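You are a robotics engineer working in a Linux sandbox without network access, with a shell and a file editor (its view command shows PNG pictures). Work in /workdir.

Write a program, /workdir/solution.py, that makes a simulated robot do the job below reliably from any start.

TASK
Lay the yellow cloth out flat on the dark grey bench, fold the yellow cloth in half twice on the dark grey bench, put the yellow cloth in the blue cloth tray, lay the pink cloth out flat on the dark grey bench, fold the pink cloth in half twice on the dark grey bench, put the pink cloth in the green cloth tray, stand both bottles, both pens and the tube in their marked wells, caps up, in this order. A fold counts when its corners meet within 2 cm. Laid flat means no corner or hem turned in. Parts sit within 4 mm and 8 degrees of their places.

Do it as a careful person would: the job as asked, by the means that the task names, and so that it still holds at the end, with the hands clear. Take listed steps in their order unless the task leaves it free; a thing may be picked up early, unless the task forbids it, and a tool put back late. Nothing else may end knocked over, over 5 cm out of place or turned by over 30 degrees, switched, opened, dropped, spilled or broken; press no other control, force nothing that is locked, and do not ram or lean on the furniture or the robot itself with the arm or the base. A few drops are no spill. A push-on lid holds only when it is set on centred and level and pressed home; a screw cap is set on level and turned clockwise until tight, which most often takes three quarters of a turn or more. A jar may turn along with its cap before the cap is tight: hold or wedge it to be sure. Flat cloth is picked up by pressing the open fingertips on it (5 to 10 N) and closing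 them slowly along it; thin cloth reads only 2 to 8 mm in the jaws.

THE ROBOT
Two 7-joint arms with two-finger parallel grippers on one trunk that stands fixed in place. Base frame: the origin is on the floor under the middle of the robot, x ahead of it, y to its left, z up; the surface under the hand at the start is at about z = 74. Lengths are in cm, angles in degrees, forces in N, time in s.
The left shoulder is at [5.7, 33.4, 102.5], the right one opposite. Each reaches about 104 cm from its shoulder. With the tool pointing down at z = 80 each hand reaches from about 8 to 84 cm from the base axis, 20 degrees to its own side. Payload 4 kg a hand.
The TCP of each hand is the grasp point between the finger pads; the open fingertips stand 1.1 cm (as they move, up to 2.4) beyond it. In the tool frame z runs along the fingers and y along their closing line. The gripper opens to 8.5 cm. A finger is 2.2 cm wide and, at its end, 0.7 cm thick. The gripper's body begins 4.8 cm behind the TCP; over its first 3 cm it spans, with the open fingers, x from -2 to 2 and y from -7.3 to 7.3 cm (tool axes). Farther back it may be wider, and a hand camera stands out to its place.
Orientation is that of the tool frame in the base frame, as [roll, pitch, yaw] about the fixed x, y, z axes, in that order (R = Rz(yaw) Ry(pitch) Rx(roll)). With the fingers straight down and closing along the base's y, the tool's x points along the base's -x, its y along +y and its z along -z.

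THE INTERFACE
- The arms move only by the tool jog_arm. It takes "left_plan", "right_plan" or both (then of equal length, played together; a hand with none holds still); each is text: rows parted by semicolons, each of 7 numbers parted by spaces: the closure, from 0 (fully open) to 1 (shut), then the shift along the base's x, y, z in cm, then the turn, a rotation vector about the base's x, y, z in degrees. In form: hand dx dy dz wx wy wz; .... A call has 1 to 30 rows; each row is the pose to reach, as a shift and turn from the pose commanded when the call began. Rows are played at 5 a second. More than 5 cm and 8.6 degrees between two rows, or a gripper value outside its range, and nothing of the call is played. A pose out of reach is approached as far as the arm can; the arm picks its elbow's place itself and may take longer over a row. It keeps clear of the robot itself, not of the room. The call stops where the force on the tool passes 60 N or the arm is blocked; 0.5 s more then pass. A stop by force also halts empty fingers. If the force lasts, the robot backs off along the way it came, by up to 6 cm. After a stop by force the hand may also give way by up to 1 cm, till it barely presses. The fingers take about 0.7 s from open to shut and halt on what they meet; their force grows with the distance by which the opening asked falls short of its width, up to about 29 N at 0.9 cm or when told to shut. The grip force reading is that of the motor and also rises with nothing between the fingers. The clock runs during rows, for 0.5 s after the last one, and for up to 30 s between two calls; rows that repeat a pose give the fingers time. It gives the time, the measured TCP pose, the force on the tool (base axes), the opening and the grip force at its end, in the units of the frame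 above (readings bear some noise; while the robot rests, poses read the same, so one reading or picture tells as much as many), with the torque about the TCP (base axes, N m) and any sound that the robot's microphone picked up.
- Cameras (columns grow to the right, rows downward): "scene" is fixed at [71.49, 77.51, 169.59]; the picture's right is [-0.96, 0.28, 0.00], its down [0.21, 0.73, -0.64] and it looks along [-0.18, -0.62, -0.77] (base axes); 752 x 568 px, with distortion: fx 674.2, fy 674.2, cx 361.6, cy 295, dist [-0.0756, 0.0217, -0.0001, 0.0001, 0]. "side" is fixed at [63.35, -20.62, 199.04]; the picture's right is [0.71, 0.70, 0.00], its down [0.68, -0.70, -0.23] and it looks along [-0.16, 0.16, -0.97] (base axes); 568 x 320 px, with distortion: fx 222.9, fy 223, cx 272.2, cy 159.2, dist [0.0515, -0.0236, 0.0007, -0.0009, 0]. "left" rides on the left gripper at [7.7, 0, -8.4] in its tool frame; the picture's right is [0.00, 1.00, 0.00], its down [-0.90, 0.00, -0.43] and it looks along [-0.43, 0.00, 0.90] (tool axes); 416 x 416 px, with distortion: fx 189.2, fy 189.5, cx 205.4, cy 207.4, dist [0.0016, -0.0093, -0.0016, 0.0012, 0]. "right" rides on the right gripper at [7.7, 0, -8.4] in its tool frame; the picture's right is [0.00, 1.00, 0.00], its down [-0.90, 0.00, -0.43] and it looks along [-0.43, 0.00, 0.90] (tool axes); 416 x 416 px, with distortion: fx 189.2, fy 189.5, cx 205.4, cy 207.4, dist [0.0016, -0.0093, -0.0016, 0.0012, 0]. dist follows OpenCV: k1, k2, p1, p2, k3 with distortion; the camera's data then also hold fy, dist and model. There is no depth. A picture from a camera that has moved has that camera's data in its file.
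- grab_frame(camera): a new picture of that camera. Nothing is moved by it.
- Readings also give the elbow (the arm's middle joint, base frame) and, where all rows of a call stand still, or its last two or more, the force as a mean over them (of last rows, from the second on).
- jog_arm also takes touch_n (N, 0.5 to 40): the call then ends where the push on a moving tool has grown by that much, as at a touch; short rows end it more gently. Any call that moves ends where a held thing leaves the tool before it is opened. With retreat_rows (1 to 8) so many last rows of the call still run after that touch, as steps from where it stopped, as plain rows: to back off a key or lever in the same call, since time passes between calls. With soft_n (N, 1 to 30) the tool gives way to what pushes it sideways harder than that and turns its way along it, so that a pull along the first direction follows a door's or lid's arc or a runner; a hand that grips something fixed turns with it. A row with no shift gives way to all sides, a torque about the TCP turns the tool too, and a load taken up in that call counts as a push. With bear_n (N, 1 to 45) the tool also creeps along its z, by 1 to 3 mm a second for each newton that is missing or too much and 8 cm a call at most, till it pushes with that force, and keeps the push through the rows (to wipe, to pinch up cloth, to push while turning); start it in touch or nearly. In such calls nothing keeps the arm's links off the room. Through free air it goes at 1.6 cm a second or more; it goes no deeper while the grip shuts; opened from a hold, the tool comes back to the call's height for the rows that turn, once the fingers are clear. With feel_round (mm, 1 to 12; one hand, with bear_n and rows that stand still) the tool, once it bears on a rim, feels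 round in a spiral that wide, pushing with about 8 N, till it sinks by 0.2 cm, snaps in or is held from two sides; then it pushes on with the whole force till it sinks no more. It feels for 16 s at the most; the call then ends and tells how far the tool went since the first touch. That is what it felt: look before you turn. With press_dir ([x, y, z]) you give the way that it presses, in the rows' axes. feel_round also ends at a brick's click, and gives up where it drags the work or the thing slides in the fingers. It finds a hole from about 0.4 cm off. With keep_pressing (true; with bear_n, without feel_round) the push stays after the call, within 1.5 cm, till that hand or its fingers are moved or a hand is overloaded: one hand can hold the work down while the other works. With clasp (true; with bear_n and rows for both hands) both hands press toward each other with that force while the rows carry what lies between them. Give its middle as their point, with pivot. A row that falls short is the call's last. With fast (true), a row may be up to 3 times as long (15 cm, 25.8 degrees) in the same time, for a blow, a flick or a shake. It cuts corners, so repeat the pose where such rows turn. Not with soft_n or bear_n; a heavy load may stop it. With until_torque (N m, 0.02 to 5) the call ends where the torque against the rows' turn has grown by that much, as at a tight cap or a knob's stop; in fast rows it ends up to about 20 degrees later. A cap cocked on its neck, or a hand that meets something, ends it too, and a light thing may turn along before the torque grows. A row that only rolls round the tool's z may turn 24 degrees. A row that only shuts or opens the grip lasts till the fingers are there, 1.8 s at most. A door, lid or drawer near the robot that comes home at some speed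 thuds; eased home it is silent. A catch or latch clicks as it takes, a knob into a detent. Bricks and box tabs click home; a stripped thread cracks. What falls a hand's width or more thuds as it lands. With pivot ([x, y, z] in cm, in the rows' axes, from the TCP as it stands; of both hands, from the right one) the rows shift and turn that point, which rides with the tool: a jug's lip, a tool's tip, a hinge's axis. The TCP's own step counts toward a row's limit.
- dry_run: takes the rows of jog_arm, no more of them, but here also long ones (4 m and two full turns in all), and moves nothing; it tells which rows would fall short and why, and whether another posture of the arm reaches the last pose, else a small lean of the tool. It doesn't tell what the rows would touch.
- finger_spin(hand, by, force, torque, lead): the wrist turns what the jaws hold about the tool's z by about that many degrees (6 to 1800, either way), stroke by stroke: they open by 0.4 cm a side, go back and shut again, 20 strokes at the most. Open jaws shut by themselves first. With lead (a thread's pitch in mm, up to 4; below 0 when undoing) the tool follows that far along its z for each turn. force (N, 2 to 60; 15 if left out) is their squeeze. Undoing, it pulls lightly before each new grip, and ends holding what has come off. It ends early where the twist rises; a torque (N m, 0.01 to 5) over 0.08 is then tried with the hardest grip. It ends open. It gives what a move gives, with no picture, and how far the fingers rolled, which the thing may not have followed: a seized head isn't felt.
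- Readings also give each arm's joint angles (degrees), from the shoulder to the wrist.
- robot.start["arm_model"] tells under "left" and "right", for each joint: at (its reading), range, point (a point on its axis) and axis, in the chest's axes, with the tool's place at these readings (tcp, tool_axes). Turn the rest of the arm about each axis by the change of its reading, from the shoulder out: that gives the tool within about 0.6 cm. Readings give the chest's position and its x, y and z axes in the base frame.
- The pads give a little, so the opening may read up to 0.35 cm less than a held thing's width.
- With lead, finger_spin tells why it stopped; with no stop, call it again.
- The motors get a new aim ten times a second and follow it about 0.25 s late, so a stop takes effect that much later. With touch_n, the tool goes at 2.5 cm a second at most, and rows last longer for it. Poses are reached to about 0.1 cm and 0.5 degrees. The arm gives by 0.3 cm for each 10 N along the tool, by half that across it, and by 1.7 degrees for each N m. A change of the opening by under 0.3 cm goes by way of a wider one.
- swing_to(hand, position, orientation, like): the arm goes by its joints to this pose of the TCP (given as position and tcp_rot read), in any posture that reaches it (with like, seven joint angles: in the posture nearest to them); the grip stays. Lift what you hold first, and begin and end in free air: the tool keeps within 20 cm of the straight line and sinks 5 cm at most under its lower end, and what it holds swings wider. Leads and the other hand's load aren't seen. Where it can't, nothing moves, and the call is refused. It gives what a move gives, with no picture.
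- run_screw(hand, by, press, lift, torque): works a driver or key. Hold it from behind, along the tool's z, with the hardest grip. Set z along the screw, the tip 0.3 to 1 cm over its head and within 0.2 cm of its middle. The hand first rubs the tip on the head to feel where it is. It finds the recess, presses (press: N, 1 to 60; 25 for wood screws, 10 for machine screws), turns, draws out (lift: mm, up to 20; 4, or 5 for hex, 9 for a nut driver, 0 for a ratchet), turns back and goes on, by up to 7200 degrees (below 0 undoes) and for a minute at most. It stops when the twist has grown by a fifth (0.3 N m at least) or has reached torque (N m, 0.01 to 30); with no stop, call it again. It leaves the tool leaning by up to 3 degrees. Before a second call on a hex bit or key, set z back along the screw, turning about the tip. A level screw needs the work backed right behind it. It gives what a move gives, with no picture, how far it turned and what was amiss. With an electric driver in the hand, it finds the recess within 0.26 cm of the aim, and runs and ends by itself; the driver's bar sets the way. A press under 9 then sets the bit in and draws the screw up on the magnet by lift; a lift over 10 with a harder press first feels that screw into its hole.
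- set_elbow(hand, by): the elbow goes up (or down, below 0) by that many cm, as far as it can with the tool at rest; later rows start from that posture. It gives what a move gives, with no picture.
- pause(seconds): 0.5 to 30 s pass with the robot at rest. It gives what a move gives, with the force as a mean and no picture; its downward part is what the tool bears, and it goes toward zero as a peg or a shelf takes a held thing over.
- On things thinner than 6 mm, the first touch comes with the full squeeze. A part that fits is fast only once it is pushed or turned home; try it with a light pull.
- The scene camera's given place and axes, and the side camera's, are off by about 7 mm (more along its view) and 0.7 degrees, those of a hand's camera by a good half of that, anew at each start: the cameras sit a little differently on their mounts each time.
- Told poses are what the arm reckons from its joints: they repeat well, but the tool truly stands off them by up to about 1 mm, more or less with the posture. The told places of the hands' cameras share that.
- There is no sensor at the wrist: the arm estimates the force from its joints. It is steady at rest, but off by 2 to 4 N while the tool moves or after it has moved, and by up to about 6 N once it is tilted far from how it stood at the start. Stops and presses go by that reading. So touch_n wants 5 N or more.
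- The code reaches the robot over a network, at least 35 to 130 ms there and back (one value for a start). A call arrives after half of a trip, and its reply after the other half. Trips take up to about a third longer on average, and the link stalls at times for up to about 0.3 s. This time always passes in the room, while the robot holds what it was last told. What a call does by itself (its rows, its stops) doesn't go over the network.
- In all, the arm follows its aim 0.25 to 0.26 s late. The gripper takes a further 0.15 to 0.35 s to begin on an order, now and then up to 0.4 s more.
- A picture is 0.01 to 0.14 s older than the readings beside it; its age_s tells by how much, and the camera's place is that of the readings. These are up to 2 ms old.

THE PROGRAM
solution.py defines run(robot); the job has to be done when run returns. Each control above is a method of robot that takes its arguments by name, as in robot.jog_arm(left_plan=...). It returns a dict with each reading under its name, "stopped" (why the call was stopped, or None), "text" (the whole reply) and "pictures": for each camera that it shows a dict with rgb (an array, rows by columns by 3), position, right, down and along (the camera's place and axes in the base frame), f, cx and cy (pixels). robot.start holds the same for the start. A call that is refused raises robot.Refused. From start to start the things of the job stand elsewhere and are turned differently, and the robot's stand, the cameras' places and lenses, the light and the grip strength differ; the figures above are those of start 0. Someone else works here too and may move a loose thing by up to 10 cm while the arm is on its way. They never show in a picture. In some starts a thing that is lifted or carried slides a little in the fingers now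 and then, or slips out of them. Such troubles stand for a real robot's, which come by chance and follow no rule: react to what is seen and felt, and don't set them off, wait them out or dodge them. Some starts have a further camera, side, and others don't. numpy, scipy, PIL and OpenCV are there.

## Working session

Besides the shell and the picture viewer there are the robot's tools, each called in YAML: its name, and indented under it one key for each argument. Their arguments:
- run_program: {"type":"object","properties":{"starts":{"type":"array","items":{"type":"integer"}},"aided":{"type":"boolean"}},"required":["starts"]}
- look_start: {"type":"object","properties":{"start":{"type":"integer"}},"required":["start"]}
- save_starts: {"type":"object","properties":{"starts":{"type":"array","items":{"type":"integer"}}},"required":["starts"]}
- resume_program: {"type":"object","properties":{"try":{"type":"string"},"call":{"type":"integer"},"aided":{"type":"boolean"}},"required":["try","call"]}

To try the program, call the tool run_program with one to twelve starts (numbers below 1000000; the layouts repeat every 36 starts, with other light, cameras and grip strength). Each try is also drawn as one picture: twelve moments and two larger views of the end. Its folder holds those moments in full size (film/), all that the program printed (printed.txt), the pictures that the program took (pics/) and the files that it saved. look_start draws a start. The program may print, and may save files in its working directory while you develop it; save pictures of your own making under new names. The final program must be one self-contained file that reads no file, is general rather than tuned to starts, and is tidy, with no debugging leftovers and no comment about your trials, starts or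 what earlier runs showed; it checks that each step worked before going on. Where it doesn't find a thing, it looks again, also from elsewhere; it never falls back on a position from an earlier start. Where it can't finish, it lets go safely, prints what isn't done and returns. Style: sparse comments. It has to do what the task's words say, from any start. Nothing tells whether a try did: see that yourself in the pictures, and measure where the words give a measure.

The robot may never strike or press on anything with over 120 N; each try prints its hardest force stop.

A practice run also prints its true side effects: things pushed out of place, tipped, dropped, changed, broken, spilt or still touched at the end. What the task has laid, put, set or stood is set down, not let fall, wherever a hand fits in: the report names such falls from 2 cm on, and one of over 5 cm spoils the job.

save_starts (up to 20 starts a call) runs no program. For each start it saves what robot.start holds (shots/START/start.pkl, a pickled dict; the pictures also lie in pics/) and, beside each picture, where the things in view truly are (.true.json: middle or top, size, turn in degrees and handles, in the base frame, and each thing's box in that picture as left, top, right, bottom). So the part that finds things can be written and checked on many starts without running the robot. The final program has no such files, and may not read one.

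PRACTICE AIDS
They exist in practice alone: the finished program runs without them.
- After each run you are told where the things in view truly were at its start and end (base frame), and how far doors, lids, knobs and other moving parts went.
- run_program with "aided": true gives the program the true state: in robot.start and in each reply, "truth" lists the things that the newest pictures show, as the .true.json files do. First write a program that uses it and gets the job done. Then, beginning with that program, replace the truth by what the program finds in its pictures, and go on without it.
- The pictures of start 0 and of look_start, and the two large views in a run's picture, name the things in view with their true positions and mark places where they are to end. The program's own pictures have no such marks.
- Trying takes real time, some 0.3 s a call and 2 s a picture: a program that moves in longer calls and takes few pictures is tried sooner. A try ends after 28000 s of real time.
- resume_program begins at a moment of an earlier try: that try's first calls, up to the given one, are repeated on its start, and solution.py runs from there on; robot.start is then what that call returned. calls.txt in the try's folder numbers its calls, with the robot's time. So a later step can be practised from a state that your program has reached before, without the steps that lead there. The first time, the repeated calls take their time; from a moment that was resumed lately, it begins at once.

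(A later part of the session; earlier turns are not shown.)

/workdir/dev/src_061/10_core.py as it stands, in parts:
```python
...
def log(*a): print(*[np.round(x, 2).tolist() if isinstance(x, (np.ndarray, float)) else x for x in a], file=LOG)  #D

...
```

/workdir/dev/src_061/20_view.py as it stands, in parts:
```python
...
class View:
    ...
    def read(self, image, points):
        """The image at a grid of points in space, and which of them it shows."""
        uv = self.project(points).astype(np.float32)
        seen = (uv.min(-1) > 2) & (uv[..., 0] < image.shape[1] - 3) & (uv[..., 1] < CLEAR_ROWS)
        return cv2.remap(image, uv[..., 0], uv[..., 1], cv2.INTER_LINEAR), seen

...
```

```bash
cd /workdir && python3 - <<'E'
import re,glob
R=[]
for d in sorted(glob.glob('runs/05[346]_start*')+glob.glob('runs/06[01]_start*')):
    L=open(d+'/log.txt').read().split('\n')
    last=None
    for i,l in enumerate(L):
        if l.startswith('SEEN'): last=l
        m=re.match(r'CORNER (\d) \[(.*)\] size (\S+) true in (\S+) side (\S+) z (\S+)',l)
        if m and (float(m[3])>0.75 or float(m[4])>1.0 or float(m[6])>1.2): R.append((float(m[3]),float(m[4]),float(m[6]),m[1],d[5:],'F' if 'FLAT' in last else '-'))
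R.sort()
for r in R: print('%.2f in %.1f z %.1f c%s %s %s'%r,end=' | ')
E
```

```text
0.31 in -0.5 z 1.3 c2 054_start27 F | 0.38 in -0.2 z 1.4 c1 054_start19 F | 0.55 in 0.1 z 1.3 c2 056_start73 F | 0.56 in -0.1 z 1.4 c1 056_start102 F | 0.58 in 0.2 z 1.5 c1 054_start45 F | 0.59 in -0.2 z 1.5 c3 056_start88 F | 0.63 in -0.1 z 1.4 c1 056_start102 F | 0.63 in -0.1 z 1.4 c1 056_start102 F | 0.76 in 0.3 z 0.0 c1 056_start98 F | 0.76 in 0.7 z 1.2 c1 056_start90 F | 0.77 in 0.4 z 1.1 c1 054_start53 F | 0.78 in -0.1 z 0.0 c0 056_start101 F | 0.78 in 0.0 z 0.3 c2 056_start98 F | 0.79 in 0.3 z 1.0 c3 054_start6 F | 0.80 in 0.4 z 0.0 c3 056_start95 F | 0.82 in 0.6 z 1.2 c1 060_start108 F | 0.84 in 0.1 z 0.2 c0 060_start111 F | 0.84 in 0.1 z 1.7 c2 056_start88 F | 0.84 in 0.4 z 0.8 c1 053_start24 F | 0.84 in 1.9 z 0.0 c1 056_start101 F | 0.85 in 1.6 z 0.0 c3 053_start21 F | 0.86 in 0.0 z 0.9 c1 053_start0 F | 0.86 in 0.0 z 0.9 c1 053_start0 F | 0.86 in 0.3 z 0.0 c3 056_start88 F | 0.86 in 0.9 z 1.1 c1 056_start101 F | 0.86 in 1.8 z 0.0 c3 053_start28 F | 0.87 in 0.2 z 1.4 c1 053_start21 F | 0.88 in -0.1 z 0.0 c2 061_start128 F | 0.88 in 0.1 z 0.1 c3 056_start101 F | 0.89 in 0.8 z 1.2 c3 061_start127 F | 0.91 in 0.1 z 0.1 c3 056_start101 F | 0.91 in 0.4 z 1.2 c1 056_start95 F | 0.91 in 0.6 z 0.9 c2 060_start117 F | 0.91 in 0.9 z 1.1 c1 056_start101 F | 0.92 in -0.1 z 1.3 c1 056_start92 - | 0.93 in 0.1 z 1.2 c1 061_start122 F | 0.93 in 0.7 z 0.0 c2 060_start119 F | 0.94 in 0.8 z 1.2 c1 060_start108 F | 0.94 in 1.1 z 1.2 c3 053_start21 F | 0.95 in 0.5 z 1.4 c1 056_start88 F | 0.95 in 0.8 z 1.3 c3 056_start98 F | 0.99 in 0.3 z 1.2 c3 061_start122 F | 0.99 in 0.3 z 1.4 c1 053_start21 F | 0.99 in 0.3 z 1.4 c3 054_start31 F | 1.00 in 0.3 z 1.1 c3 056_start102 F | 1.03 in 1.8 z 0.0 c3 061_start127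 F | 1.06 in 0.9 z 1.7 c3 053_start0 F | 1.07 in 1.4 z 1.5 c1 056_start95 F | 1.09 in 1.5 z 1.1 c3 060_start109 F | 1.09 in 1.6 z 1.5 c1 056_start97 F | 1.09 in 1.9 z 0.9 c3 053_start21 F | 1.10 in 1.0 z 1.4 c1 061_start130 F | 1.10 in 2.4 z 0.0 c1 054_start27 - | 1.13 in 1.4 z 1.5 c1 056_start95 F | 1.15 in 1.0 z 1.7 c3 053_start0 F | 1.17 in 2.1 z 0.9 c3 053_start24 F | 1.18 in 0.2 z 1.5 c3 053_start28 F | 1.18 in 0.6 z 1.5 c3 054_start53 F | 1.19 in 2.8 z 0.0 c3 053_start35 F | 1.20 in 0.4 z 1.2 c1 061_start126 F | 1.20 in 1.2 z 1.2 c3 061_start122 F | 1.20 in 1.9 z 1.1 c3 056_start95 F | 1.21 in 0.5 z 1.9 c3 061_start131 F | 1.23 in 1.8 z 0.0 c3 056_start92 - | 1.24 in 0.5 z 1.5 c3 054_start27 F | 1.24 in 0.7 z 1.5 c3 060_start115 F | 1.24 in 1.8 z 0.0 c2 060_start115 - | 1.24 in 1.8 z 0.0 c3 060_start110 F | 1.25 in 2.0 z 0.0 c0 061_start122 - | 1.26 in 0.6 z 0.9 c3 056_start101 F | 1.26 in 1.0 z 1.4 c3 060_start117 F | 1.26 in 1.9 z 0.9 c3 053_start35 F | 1.27 in 0.6 z 1.7 c3 056_start102 F | 1.27 in 2.4 z 0.0 c3 060_start109 F | 1.28 in 0.6 z 1.8 c3 056_start102 F | 1.28 in 2.5 z 0.0 c3 061_start122 F | 1.30 in 2.3 z 0.0 c3 061_start122 - | 1.32 in 1.3 z 1.2 c1 054_start31 F | 1.36 in 0.5 z 0.0 c1 056_start92 F | 1.36 in 0.6 z 1.5 c3 056_start98 F | 1.36 in 0.7 z 1.4 c3 054_start38 F | 1.36 in 1.5 z 1.4 c3 060_start112 F | 1.37 in 0.7 z 1.7 c3 056_start102 F | 1.37 in 1.4 z 1.2 c1 056_start83 - | 1.37 in 2.3 z 0.0 c3 053_start24 F | 1.38 in 1.6 z 1.0 c3 061_start129 F | 1.40 in 2.3 z 0.0 c1 061_start130 F | 1.41 in 0.6 z 1.3 c3 054_start10 F | 1.45 in 2.5 z 0.0 c3 054_start6 - | 1.48 in 1.9 z 0.0 c3 056_start98 F | 1.48 in 2.5 z 0.0 c3 054_start27 F | 1.52 in 2.4 z 0.0 c3 060_start112 F | 1.52 in 2.5 z 0.0 c1 056_start95 F | 1.56 in 1.1 z 1.9 c1 054_start31 F | 1.70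 in 1.1 z 2.0 c1 056_start102 F | 1.72 in 2.4 z 0.0 c3 056_start95 F | 1.73 in 2.3 z 1.4 c1 056_start102 F | 1.76 in 2.5 z 1.6 c3 054_start27 F | 1.80 in 2.3 z 1.7 c1 054_start31 F | 1.83 in 0.8 z 1.9 c3 056_start90 - | 1.85 in 2.5 z 0.0 c1 054_start31 F | 1.85 in 3.0 z 0.0 c3 054_start27 - | 1.86 in 1.1 z 2.1 c1 053_start21 F | 1.92 in 2.8 z 0.0 c3 056_start73 - | 1.97 in 1.3 z 2.3 c3 056_start88 - | 1.97 in 2.1 z 2.4 c3 056_start92 - | 2.01 in 3.3 z 0.0 c3 060_start117 F | 2.02 in 2.7 z 0.0 c3 053_start13 F | 2.03 in 1.1 z 2.0 c3 053_start7 F | 2.04 in 3.1 z 0.0 c3 054_start31 - | 2.14 in 1.2 z 2.1 c1 053_start0 F | 2.20 in 2.9 z 0.0 c3 053_start13 F | 2.27 in 2.2 z 2.2 c3 054_start53 F | 2.31 in 4.4 z 0.3 c3 056_start92 - | 2.35 in 3.4 z 0.0 c3 056_start73 - | 2.37 in 4.7 z 0.1 c1 061_start120 - | 2.38 in 1.7 z 2.1 c3 056_start102 F | 2.38 in 4.4 z 0.0 c3 056_start98 F | 2.39 in 3.6 z 1.1 c3 060_start117 F | 2.41 in 2.9 z 2.8 c1 061_start120 - | 2.46 in 3.2 z 2.3 c3 054_start45 F | 2.46 in 3.9 z 2.4 c3 061_start125 - | 2.49 in 3.8 z 0.0 c3 054_start27 F | 2.57 in 4.9 z 0.3 c3 061_start131 - | 2.95 in 4.1 z 0.0 c3 056_start73 - | 3.16 in 5.7 z 0.2 c1 061_start120 - | 3.16 in 6.1 z 0.0 c1 060_start117 - | 3.66 in 6.9 z 0.0 c3 056_start73 - | 
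```

```bash
cd /workdir && python3 dev/f6.py 054; python3 dev/f8.py 054 | cut -c1-175 | grep laid; grep -n "LANDING\b.*=\|landing =\|LANDING =" runs/053_start0/solution.py runs/054_start6/solution.py runs/056_start88/solution.py runs/060_start108/solution.py | cut -c1-260
```

```text
054_start10  #149  try 2 q 1.6 far 1 ACC | ears 1:0.4/0.5 3:0.4/0.1 | f1 gaps 0.8 0.2 1T- z0.8 3b+ z0.1
054_start10  #267  try 2 q 7.5 far 1     | ears 1:0.3/0.0 3:0.4/0.3 | f1 gaps 0.7 0.2 1T- z0.3 3b+ z0.1
054_start10  #381  try 1 q 1.2 far 2 ACC | ears 1:0.5/0.0 3:0.4/0.1 | f1 gaps 0.1 0.4 1b- z0.5 3T+ z0.5
054_start15  #138  try 2 q 2.6 far 1     | ears 1:0.4/0.0 3:0.4/0.2 | f1 gaps 0.4 0.6 1T+ z0.3 3b- z0.1
054_start15  #319  try 2 q 2.9 far 0     | ears 1:0.1/0.0 3:0.3/0.0 | f1 gaps 0.2 0.3 1T- z0.2 3b+ z0.1
054_start19  #149  try 3 q 3.5 far 0     | ears 1:0.3/0.5 3:0.0/0.1 | f1 gaps 0.4 0.7 1b- z0.1 3T+ z0.5
054_start19  #269  try 1 q 1.0 far 2 ACC | ears 1:0.4/1.4 3:0.2/0.5 | f1 gaps 1.0 0.6 1b- z0.1 3T+ z0.9
054_start19  #402  try 1 q 4.6 far 1 ACC | ears 1:0.1/0.2 3:0.5/1.0 | f1 gaps 0.7 0.8 1T+ z0.4 3b- z0.1
054_start22  #102  try 1 q 1.2 far 2 ACC | ears 1:0.1/0.0 3:0.3/0.0 | f1 gaps 0.2 0.4 1b- z0.1 3T+ z0.3
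054_start27  #116  try 1 q 0.9 far 1 ACC | ears 1:0.2/0.0 3:0.2/0.0 | f1 gaps 0.6 0.1 1T- z0.3 3b+ z0.1
054_start27  #619  try 3 q 3.0 far 2     | ears 1:0.4/0.0 3:0.3/1.1 | f1 gaps 0.5 0.2 1b+ z0.1 3T- z1.4
054_start31  #175  try 2 q 7.1 far 0     | ears 1:0.5/0.0 3:0.7/1.1 | f1 gaps 0.3 0.7 1T- z0.3 3T+ z0.1
054_start31  #324  try 1 q 1.0 far 2 ACC | ears 1:0.3/0.3 3:0.1/0.0 | f1 gaps 0.1 0.1 1b- z0.1 3T+ z0.2
054_start38  #152  try 3 q 8.8 far 2     | ears 1:0.3/0.2 3:0.3/0.5 | f1 gaps 0.8 0.5 1T- z0.1 3T+ z0.9
054_start38  #319  try 1 q 0.8 far 0 ACC | ears 1:0.6/0.7 3:0.1/0.4 | f1 gaps 0.2 0.1 1T+ z0.9 3b- z0.1
054_start45  #293  try 1 q 1.6 far 3 ACC | ears 1:0.1/0.5 3:0.5/0.7 | f1 gaps 0.9 1.5 1b+ z0.1 3T- z1.3
054_start45  #549  try 2 q 2.3 far 3     | ears 1:0.6/1.5 3:0.0/0.3 | f1 gaps 0.5 0.6 1b+ z0.1 3T- z0.7
054_start53  #235  try 1 q 1.1 far 2 ACC | ears 1:0.4/0.0 3:0.6/0.0 | f1 gaps 1.1 0.5 1b- z0.3 3T+ z0.3
054_start53  #533  try 3 q 2.9 far 3 ACC | ears 1:0.5/0.8 3:0.0/0.2 | f1 gaps 2.7 0.1 1b+ z0.1 3T- z0.4
054_start6   #313  try 2 q 1.3 far 0 ACC | ears 1:0.3/0.4 3:0.8/1.0 | f1 gaps 0.3 0.3 1T+ z0.8 3b- z0.1
054_start8   #190  try 1 q 1.3 far 3 ACC | ears 1:0.1/0.1 3:0.1/0.0 | f1 gaps 0.4 0.4 1b+ z0.1 3T- z0.2
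054_start8   #323  try 1 q 2.0 far 0 ACC | ears 1:0.5/0.0 3:0.3/0.0 | f1 gaps 0.5 0.5 1T- z0.1 3T+ z0.2
10 #135 0321  | laid x [ 0.   0.4  0.  -0.2] y [ 13.7  13.4 -13.7 -13.3] z [0.3 0.1 0.1 0.8] notch 0.34 [13.7, 27.7, 13.6, 27.3] dent 0.28
10 #149 0321  hang y [ 1.6  0.7 -0.4 -1.9] z [3.  2.7 2.7 3.1] | laid x [-0.1  0.2  0.1 -0.5] y [ 0.1  0.3 -0.1 -1.1] z [0.4 0.3 0.1 0.1] notch 0.45 [13.8, 14.0, 13.8, 14.0] d
10 #252 2301  | laid x [-0.2  0.   0.   0. ] y [ 13.6  13.1 -13.6 -13.1] z [0.3 0.1 0.2 0.3] notch 0.45 [13.8, 27.4, 13.5, 27.4] dent 0.32
10 #267 2301  hang y [ 2.3  0.2 -2.4 -0.2] z [3.5 0.1 0.1 3.4] | laid x [-2.3  2.7  2.3 -2.5] y [-1.6  1.9  1.6 -3.5] z [0.4 0.1 0.1 0.5] notch 5.01 [12.7, 13.4, 15.6, 19.2] d
10 #381 3012  hang y [ 1.4  0.1 -0.7 -0.9] z [3.5 2.6 2.8 2.7] | laid x [-0.1  0.   0.4 -0.1] y [-0.1  0.4  0.1 -0.8] z [0.9 0.4 0.1 0.1] notch 0.38 [13.8, 13.7, 13.8, 14.3] d
12 #166 1032  | laid x [-0.6 -0.3  0.3  0.3] y [ 13.2  13.9 -13.2 -13.6] z [0.5 0.1 0.1 0.2] notch 0.45 [27.1, 13.4, 27.1, 13.3] dent 0.32
12 #180 1032  | laid x [ 0.1  0.2 -0.2 -0.1] y [ 12.4  13.1 -12.4 -12.8] z [0.5 0.1 0.1 0.2] notch 0.73 [13.5, 27.3, 13.1, 25.8] dent 0.42
15 #124 1230  | laid x [ 0.  -0.3  0.   0.6] y [ 12.7  14.2 -12.8 -12.7] z [0.3 0.1 0.1 0.3] notch 0.49 [27.0, 13.2, 26.8, 13.1] dent 0.25
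15 #138 1230  hang y [ 2.5 -0.1 -0.9 -1.4] z [6.  3.  3.1 3.5] | laid x [ 1.1 -0.  -0.7  0.1] y [-1.2  1.2  0.5 -0.6] z [0.6 0.2 0.1 0.1] notch 1.2 [12.9, 14.8, 14.4, 13.8] de
15 #305 0321  | laid x [-1.  -1.9  1.   1.2] y [ 12.9  13.5 -13.4 -12.9] z [0.1 0.1 0.2 0.2] notch 0.59 [27.1, 12.9, 26.5, 13.7] dent 0.39
15 #319 3322  hang y [ 0.5  0.5 -0.5 -0.5] z [2.8 2.8 2.7 2.7] | laid x [-0.  -0.   0.1  0.1] y [ 0.1  0.1 -0.1 -0.1] z [0.5 0.5 0.3 0.3] notch 1.93 [13.3, 14.7, 14.6, 13.6] d
15 #467 0123  | laid x [ 0.3  0.2 -0.8 -0.2] y [ 11.9  12.3 -13.9 -11.9] z [0.3 0.1 0.1 1.3] notch 0.84 [13.5, 25.7, 13.0, 27.4] dent 0.49
19 #121 3210  | laid x [-0.8 -0.2  0.6  0.2] y [ 12.8  14.2 -13.3 -12.8] z [0.4 0.1 0.1 0.2] notch 0.52 [26.5, 13.4, 27.0, 13.4] dent 0.31
19 #135 3210  | laid x [-0.6 -0.2  1.6  0.2] y [ 11.9  13.4 -13.8 -11.9] z [0.5 0.1 0.1 0.2] notch 1.41 [26.3, 14.1, 27.2, 13.0] dent 0.61
19 #149 3210  hang y [ 1.4 -0.3 -0.4 -0.8] z [5.5 2.7 2.7 4.6] | laid x [-0.4  0.5  0.5 -1.3] y [-0.9  1.2  0.9 -1.8] z [0.7 0.2 0.1 0.1] notch 2.07 [15.6, 13.7, 13.8, 13.6] d
19 #269 3210  hang y [ 1.6 -0.  -0.1 -1.5] z [4.1 2.8 2.8 2.9] | laid x [ 0.  -0.1  0.2 -0.3] y [-0.4  0.6  0.4 -0.4] z [1.4 0.4 0.3 0.1] notch 0.45 [13.4, 13.8, 13.4, 13.8] d
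19 #402 1230  hang y [ 4.7 -1.  -1.5 -2.3] z [7.4 2.8 2.8 3.1] | laid x [ 3.5 -0.2  0.2 -1. ] y [-1.4  0.6  0.4 -0.4] z [0.6 1.  0.7 0.1] notch 0.7 [14.7, 13.2, 13.7, 13.5] de
22 #102 3012  hang y [ 1.7  0.6 -0.9 -1.3] z [3.7 2.6 2.6 2.6] | laid x [-0.1  0.4  0.1 -0.4] y [-0.2  0.3  0.2 -0.7] z [0.5 0.2 0.1 0.1] notch 0.76 [13.5, 13.9, 13.9, 14.3] d
27 #116 0321  hang y [ 1.1  0.8 -0.9 -1.1] z [3.8 3.2 2.5 3. ] | laid x [ 0.  -0.2  0.   0.1] y [ 0.1 -0.   0.1 -0.8] z [0.6 0.4 0.2 0.1] notch 0.38 [14.0, 13.7, 13.2, 13.3] d
27 #420 0321  | laid x [ 0.4  0.4 -0.5 -0.4] y [ 13.1  13.5 -13.5 -13.1] z [0.2 0.2 0.1 0.3] notch 0.44 [13.5, 26.9, 13.2, 27.6] dent 0.25
27 #434 0321  | laid x [-0.1  0.   0.   0.1] y [ 13.2  13.2 -13.8 -13.2] z [0.3 0.1 0.1 0.2] notch 0.45 [13.5, 27.2, 13.1, 27.2] dent 0.24
27 #448 0321  | laid x [-0.1 -0.1  0.1  0.3] y [ 13.2  13.2 -13.9 -13.2] z [0.3 0.1 0.1 0.3] notch 0.45 [27.2, 13.2, 27.2, 13.2] dent 0.24
27 #591 2103  | laid x [-0.4 -1.9  0.5  0.4] y [ 12.6  14.6 -12.7 -12.5] z [1.4 0.4 0.5 1.4] notch 1.19 [27.0, 13.2, 27.4, 13.7] dent 0.3
27 #605 2103  | laid x [-0.2 -1.6  0.4  0.2] y [ 12.6  14.4 -12.5 -12.7] z [1.3 0.4 0.5 1.4] notch 1.13 [27.3, 13.1, 27.1, 13.7] dent 0.43
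27 #619 2103  hang y [ 2.1  1.4 -1.3 -2.2] z [5.6 2.8 2.8 3.1] | laid x [ 1.7  0.  -0.4  0. ] y [-1.7  0.6  0.4 -0.5] z [1.7 0.8 0.1 0.1] notch 1.95 [13.9, 13.1, 14.7, 15.1] d
31 #161 0321  | laid x [-0.6 -1.2  0.9  0.5] y [ 12.6  14.  -13.3 -12.6] z [0.1 0.1 0.2 0.3] notch 0.59 [27.4, 13.2, 26.8, 13.6] dent 0.42
31 #175 0321  hang y [ 2.3  0.2 -0.8 -1.8] z [5.8 0.7 0.6 3.7] | laid x [ 3.2 -1.9 -1.9  1.9] y [-3.   2.1  2.  -2. ] z [0.1 0.2 0.1 0.5] notch 5.55 [13.2, 18.4, 16.3, 13.8] d
31 #324 3012  hang y [ 0.8  0.8 -0.  -1.5] z [3.6 2.5 2.4 3. ] | laid x [ 0.2 -0.  -0.2  0. ] y [-0.1  0.3  0.1 -0.7] z [0.4 0.3 0.1 0.1] notch 0.43 [13.4, 14.1, 13.4, 13.7] d
38 #124 3012  | laid x [-0.2  0.   0.   0.1] y [ 12.9  14.  -12.8 -12.9] z [0.9 0.1 0.1 0.2] notch 0.57 [27.4, 13.1, 26.7, 13.4] dent 0.28
38 #138 3012  | laid x [-0.8 -0.4  0.4  2.1] y [ 12.1  12.6 -14.6 -12.1] z [0.9 0.1 0.1 0.1] notch 1.23 [27.6, 14.1, 26.9, 13.1] dent 0.84
38 #152 3012  hang y [ 2.2 -0.5 -1.6 -0.1] z [4.1 0.3 0.5 4.8] | laid x [ 1.9 -2.  -2.6  4.5] y [-1.6  2.1  1.6 -3.6] z [1.  0.1 0.1 0.3] notch 6.72 [13.3, 14.4, 19.4, 18.8] d
38 #319 1230  hang y [ 2.4  0.5 -0.9 -1.9] z [3.9 2.8 2.6 2.8] | laid x [-0.1 -0.3  0.2  0.1] y [-0.1  0.3  0.2 -0.4] z [1.3 0.5 0.3 0.1] notch 0.72 [13.7, 14.1, 13.6, 13.7] d
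38 #486 0321  | laid x [ 0.4 -0.6  0.2 -0.2] y [ 4.   3.4 -3.3 -3.9] z [0.4 0.1 0.1 0.1] notch 2.67 [11.5, 10.5, 18.1, 10.1] dent 0.88
38 #635 1230  | laid x [ 0.  -1.3  0.2  0. ] y [ 12.2  14.5 -12.2 -12.8] z [0.3 0.8 0.1 0.3] notch 0.8 [26.7, 13.3, 27.5, 13.7] dent 0.36
45 #293 0123  hang y [ 1.   0.7  0.3 -2.1] z [3.9 2.7 2.7 3.5] | laid x [ 0.   0.   0.1 -0.7] y [-0.2  0.5  0.2 -0.8] z [0.6 0.4 0.2 0.1] notch 0.58 [13.7, 13.2, 14.1, 13.9] d
45 #535 0123  | laid x [-0.5 -1.   0.5  1. ] y [ 12.7  13.3 -14.2 -12.7] z [0.2 0.1 0.2 0.7] notch 0.35 [27.1, 13.3, 27.0, 13.1] dent 0.22
45 #549 0123  hang y [ 1.4  0.  -0.4 -1. ] z [3.8 3.  2.8 4.4] | laid x [-0.1 -0.2  0.1  0.8] y [-0.   0.2  0.1 -1.8] z [0.9 0.2 0.1 0.1] notch 0.83 [13.4, 13.8, 14.2, 13.8] d
53 #235 3012  hang y [ 1.5  0.5 -0.  -1.9] z [3.9 2.7 2.7 3.1] | laid x [ 0.5  0.   0.  -0.4] y [-0.1  0.3  0.1 -0.7] z [0.5 0.2 0.1 0.1] notch 0.57 [13.3, 13.9, 13.7, 13.5] d
53 #357 3012  | laid x [-0.9 -0.6  1.6  0.6] y [ 13.2  13.8 -13.5 -13.2] z [0.3 0.1 0.1 0.7] notch 0.52 [26.7, 13.5, 26.1, 13.3] dent 0.4
53 #499 0123  | laid x [-0.2  1.6  0.2 -0.2] y [ 14.3  12.2 -12.9 -12.2] z [0.2 0.1 0.1 0.4] notch 0.52 [13.4, 27.0, 13.3, 27.0] dent 0.31
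53 #519 0123  | laid x [-1.5  0.5  0.4 -0.4] y [ 14.   12.1 -13.3 -12.1] z [0.3 0.1 0.1 0.4] notch 0.56 [27.1, 13.2, 27.2, 13.3] dent 0.39
53 #533 0123  hang y [ 1.6 -0.  -0.8 -0.8] z [3.5 3.7 3.1 4.6] | laid x [-0.1  0.1  0.2 -1.1] y [ 0.   0.2 -0.1 -2.4] z [0.6 0.2 0.1 0.1] notch 0.88 [13.9, 13.0, 13.8, 14.3] d
6 #139 0123  | laid x [-0.5 -1.1  0.4  0.4] y [ 13.   13.2 -13.8 -13. ] z [0.1 0.1 0.1 0.5] notch 0.64 [26.3, 13.0, 26.7, 13.6] dent 0.56
6 #299 1230  | laid x [ 0.1  0.2 -0.4 -0.1] y [ 13.4  13.9 -13.4 -13.4] z [0.8 0.1 0.1 0.7] notch 0.35 [13.4, 27.1, 13.2, 26.7] dent 0.25
6 #313 1230  hang y [ 2.7 -0.4 -0.4 -1.9] z [4.  2.6 2.9 3.2] | laid x [ 0.   0.1 -0.6  0. ] y [-0.2  0.5  0.2 -0.8] z [1.2 0.8 0.5 0.1] notch 0.47 [13.7, 13.8, 13.3, 13.8] de
6 #434 1032  | laid x [-0.2 -0.2  0.2  0.3] y [ 13.3  14.1 -13.3 -13.4] z [0.3 0.1 0.1 0.3] notch 0.62 [26.7, 13.1, 27.2, 13.7] dent 0.42
6 #448 1032  | laid x [-0.2 -0.3  0.2  0.4] y [ 13.2  14.2 -13.2 -13.2] z [0.3 0.1 0.1 0.3] notch 0.34 [27.0, 13.3, 27.0, 13.3] dent 0.31
6 #462 1032  | laid x [-0.8 -0.9  0.8  0.8] y [ 13.1  14.1 -13.1 -13.2] z [0.3 0.1 0.1 0.3] notch 0.53 [26.5, 13.2, 27.1, 13.4] dent 0.37
6 #552 1032  | laid x [ 0.2  0.4 -0.5 -0.2] y [ 13.3  13.8 -13.5 -13.3] z [0.3 0.1 0.1 0.1] notch 0.48 [13.5, 27.0, 13.5, 27.0] dent 0.22
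6 #566 1032  | laid x [ 0.1  0.2 -0.2 -0. ] y [ 13.6  13.9 -13.6 -13.6] z [0.3 0.1 0.1 0.1] notch 0.34 [13.4, 27.0, 13.4, 27.0] dent 0.27
6 #580 1032  | laid x [ 0.1  0.4 -0.2 -0.1] y [ 13.6  13.9 -13.6 -13.6] z [0.3 0.1 0.1 0.1] notch 0.37 [13.4, 27.1, 13.4, 26.7] dent 0.31
8 #190 2103  hang y [ 1.8  0.6 -1.1 -1.4] z [3.3 2.5 2.5 3.1] | laid x [ 0.   0.  -0.1  0. ] y [-0.1  0.3  0.  -1. ] z [0.9 0.4 0.2 0.1] notch 0.45 [13.9, 13.2, 14.3, 13.9] de
8 #323 3210  hang y [ 0.7  0.6 -0.6 -0.6] z [3.6 2.2 2.2 2.8] | laid x [ 0.2 -0.2 -0.7  0.3] y [-0.4  0.6  0.4 -1.3] z [0.6 0.2 0.1 0.1] notch 0.58 [14.0, 13.7, 14.2, 14.4] de
runs/053_start0/solution.py:627:LANDING = [(-23, 15), (-23, 12.3), (-23, 12.3), (-16, 10), (-10, 5.5), (-6, 1.4), (-4, 0.8), (0, 0.8)]
runs/054_start6/solution.py:629:LANDING = [(-25, 15), (-25, 13.1), (-13.5, 10.6), (-8.5, 6), (-4.5, 1.4), (-3, 0.8), (0, 0.8)]
runs/056_start88/solution.py:653:LANDING = [(-25, 15), (-25, 13.1), (-13.5, 10.6), (-8.5, 6), (-4.5, 1.4), (-3, 0.8), (0, 0.8)]
runs/060_start108/solution.py:653:FIRST_LANDING = [(-25, 15), (-25, 13.1), (-13.5, 10.6), (-8.5, 6), (-4.5, 1.4), (-3, 0.8), (0, 0.8)]
runs/060_start108/solution.py:654:SECOND_LANDING = [(-23, 13.3), (-23, 11.5), (-12, 9), (-7.8, 5.2), (-4.3, 1.4), (-3, 0.8), (0, 0.8)]
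runs/060_start108/solution.py:905:        landing = FIRST_LANDING if first else SECOND_LANDING
```

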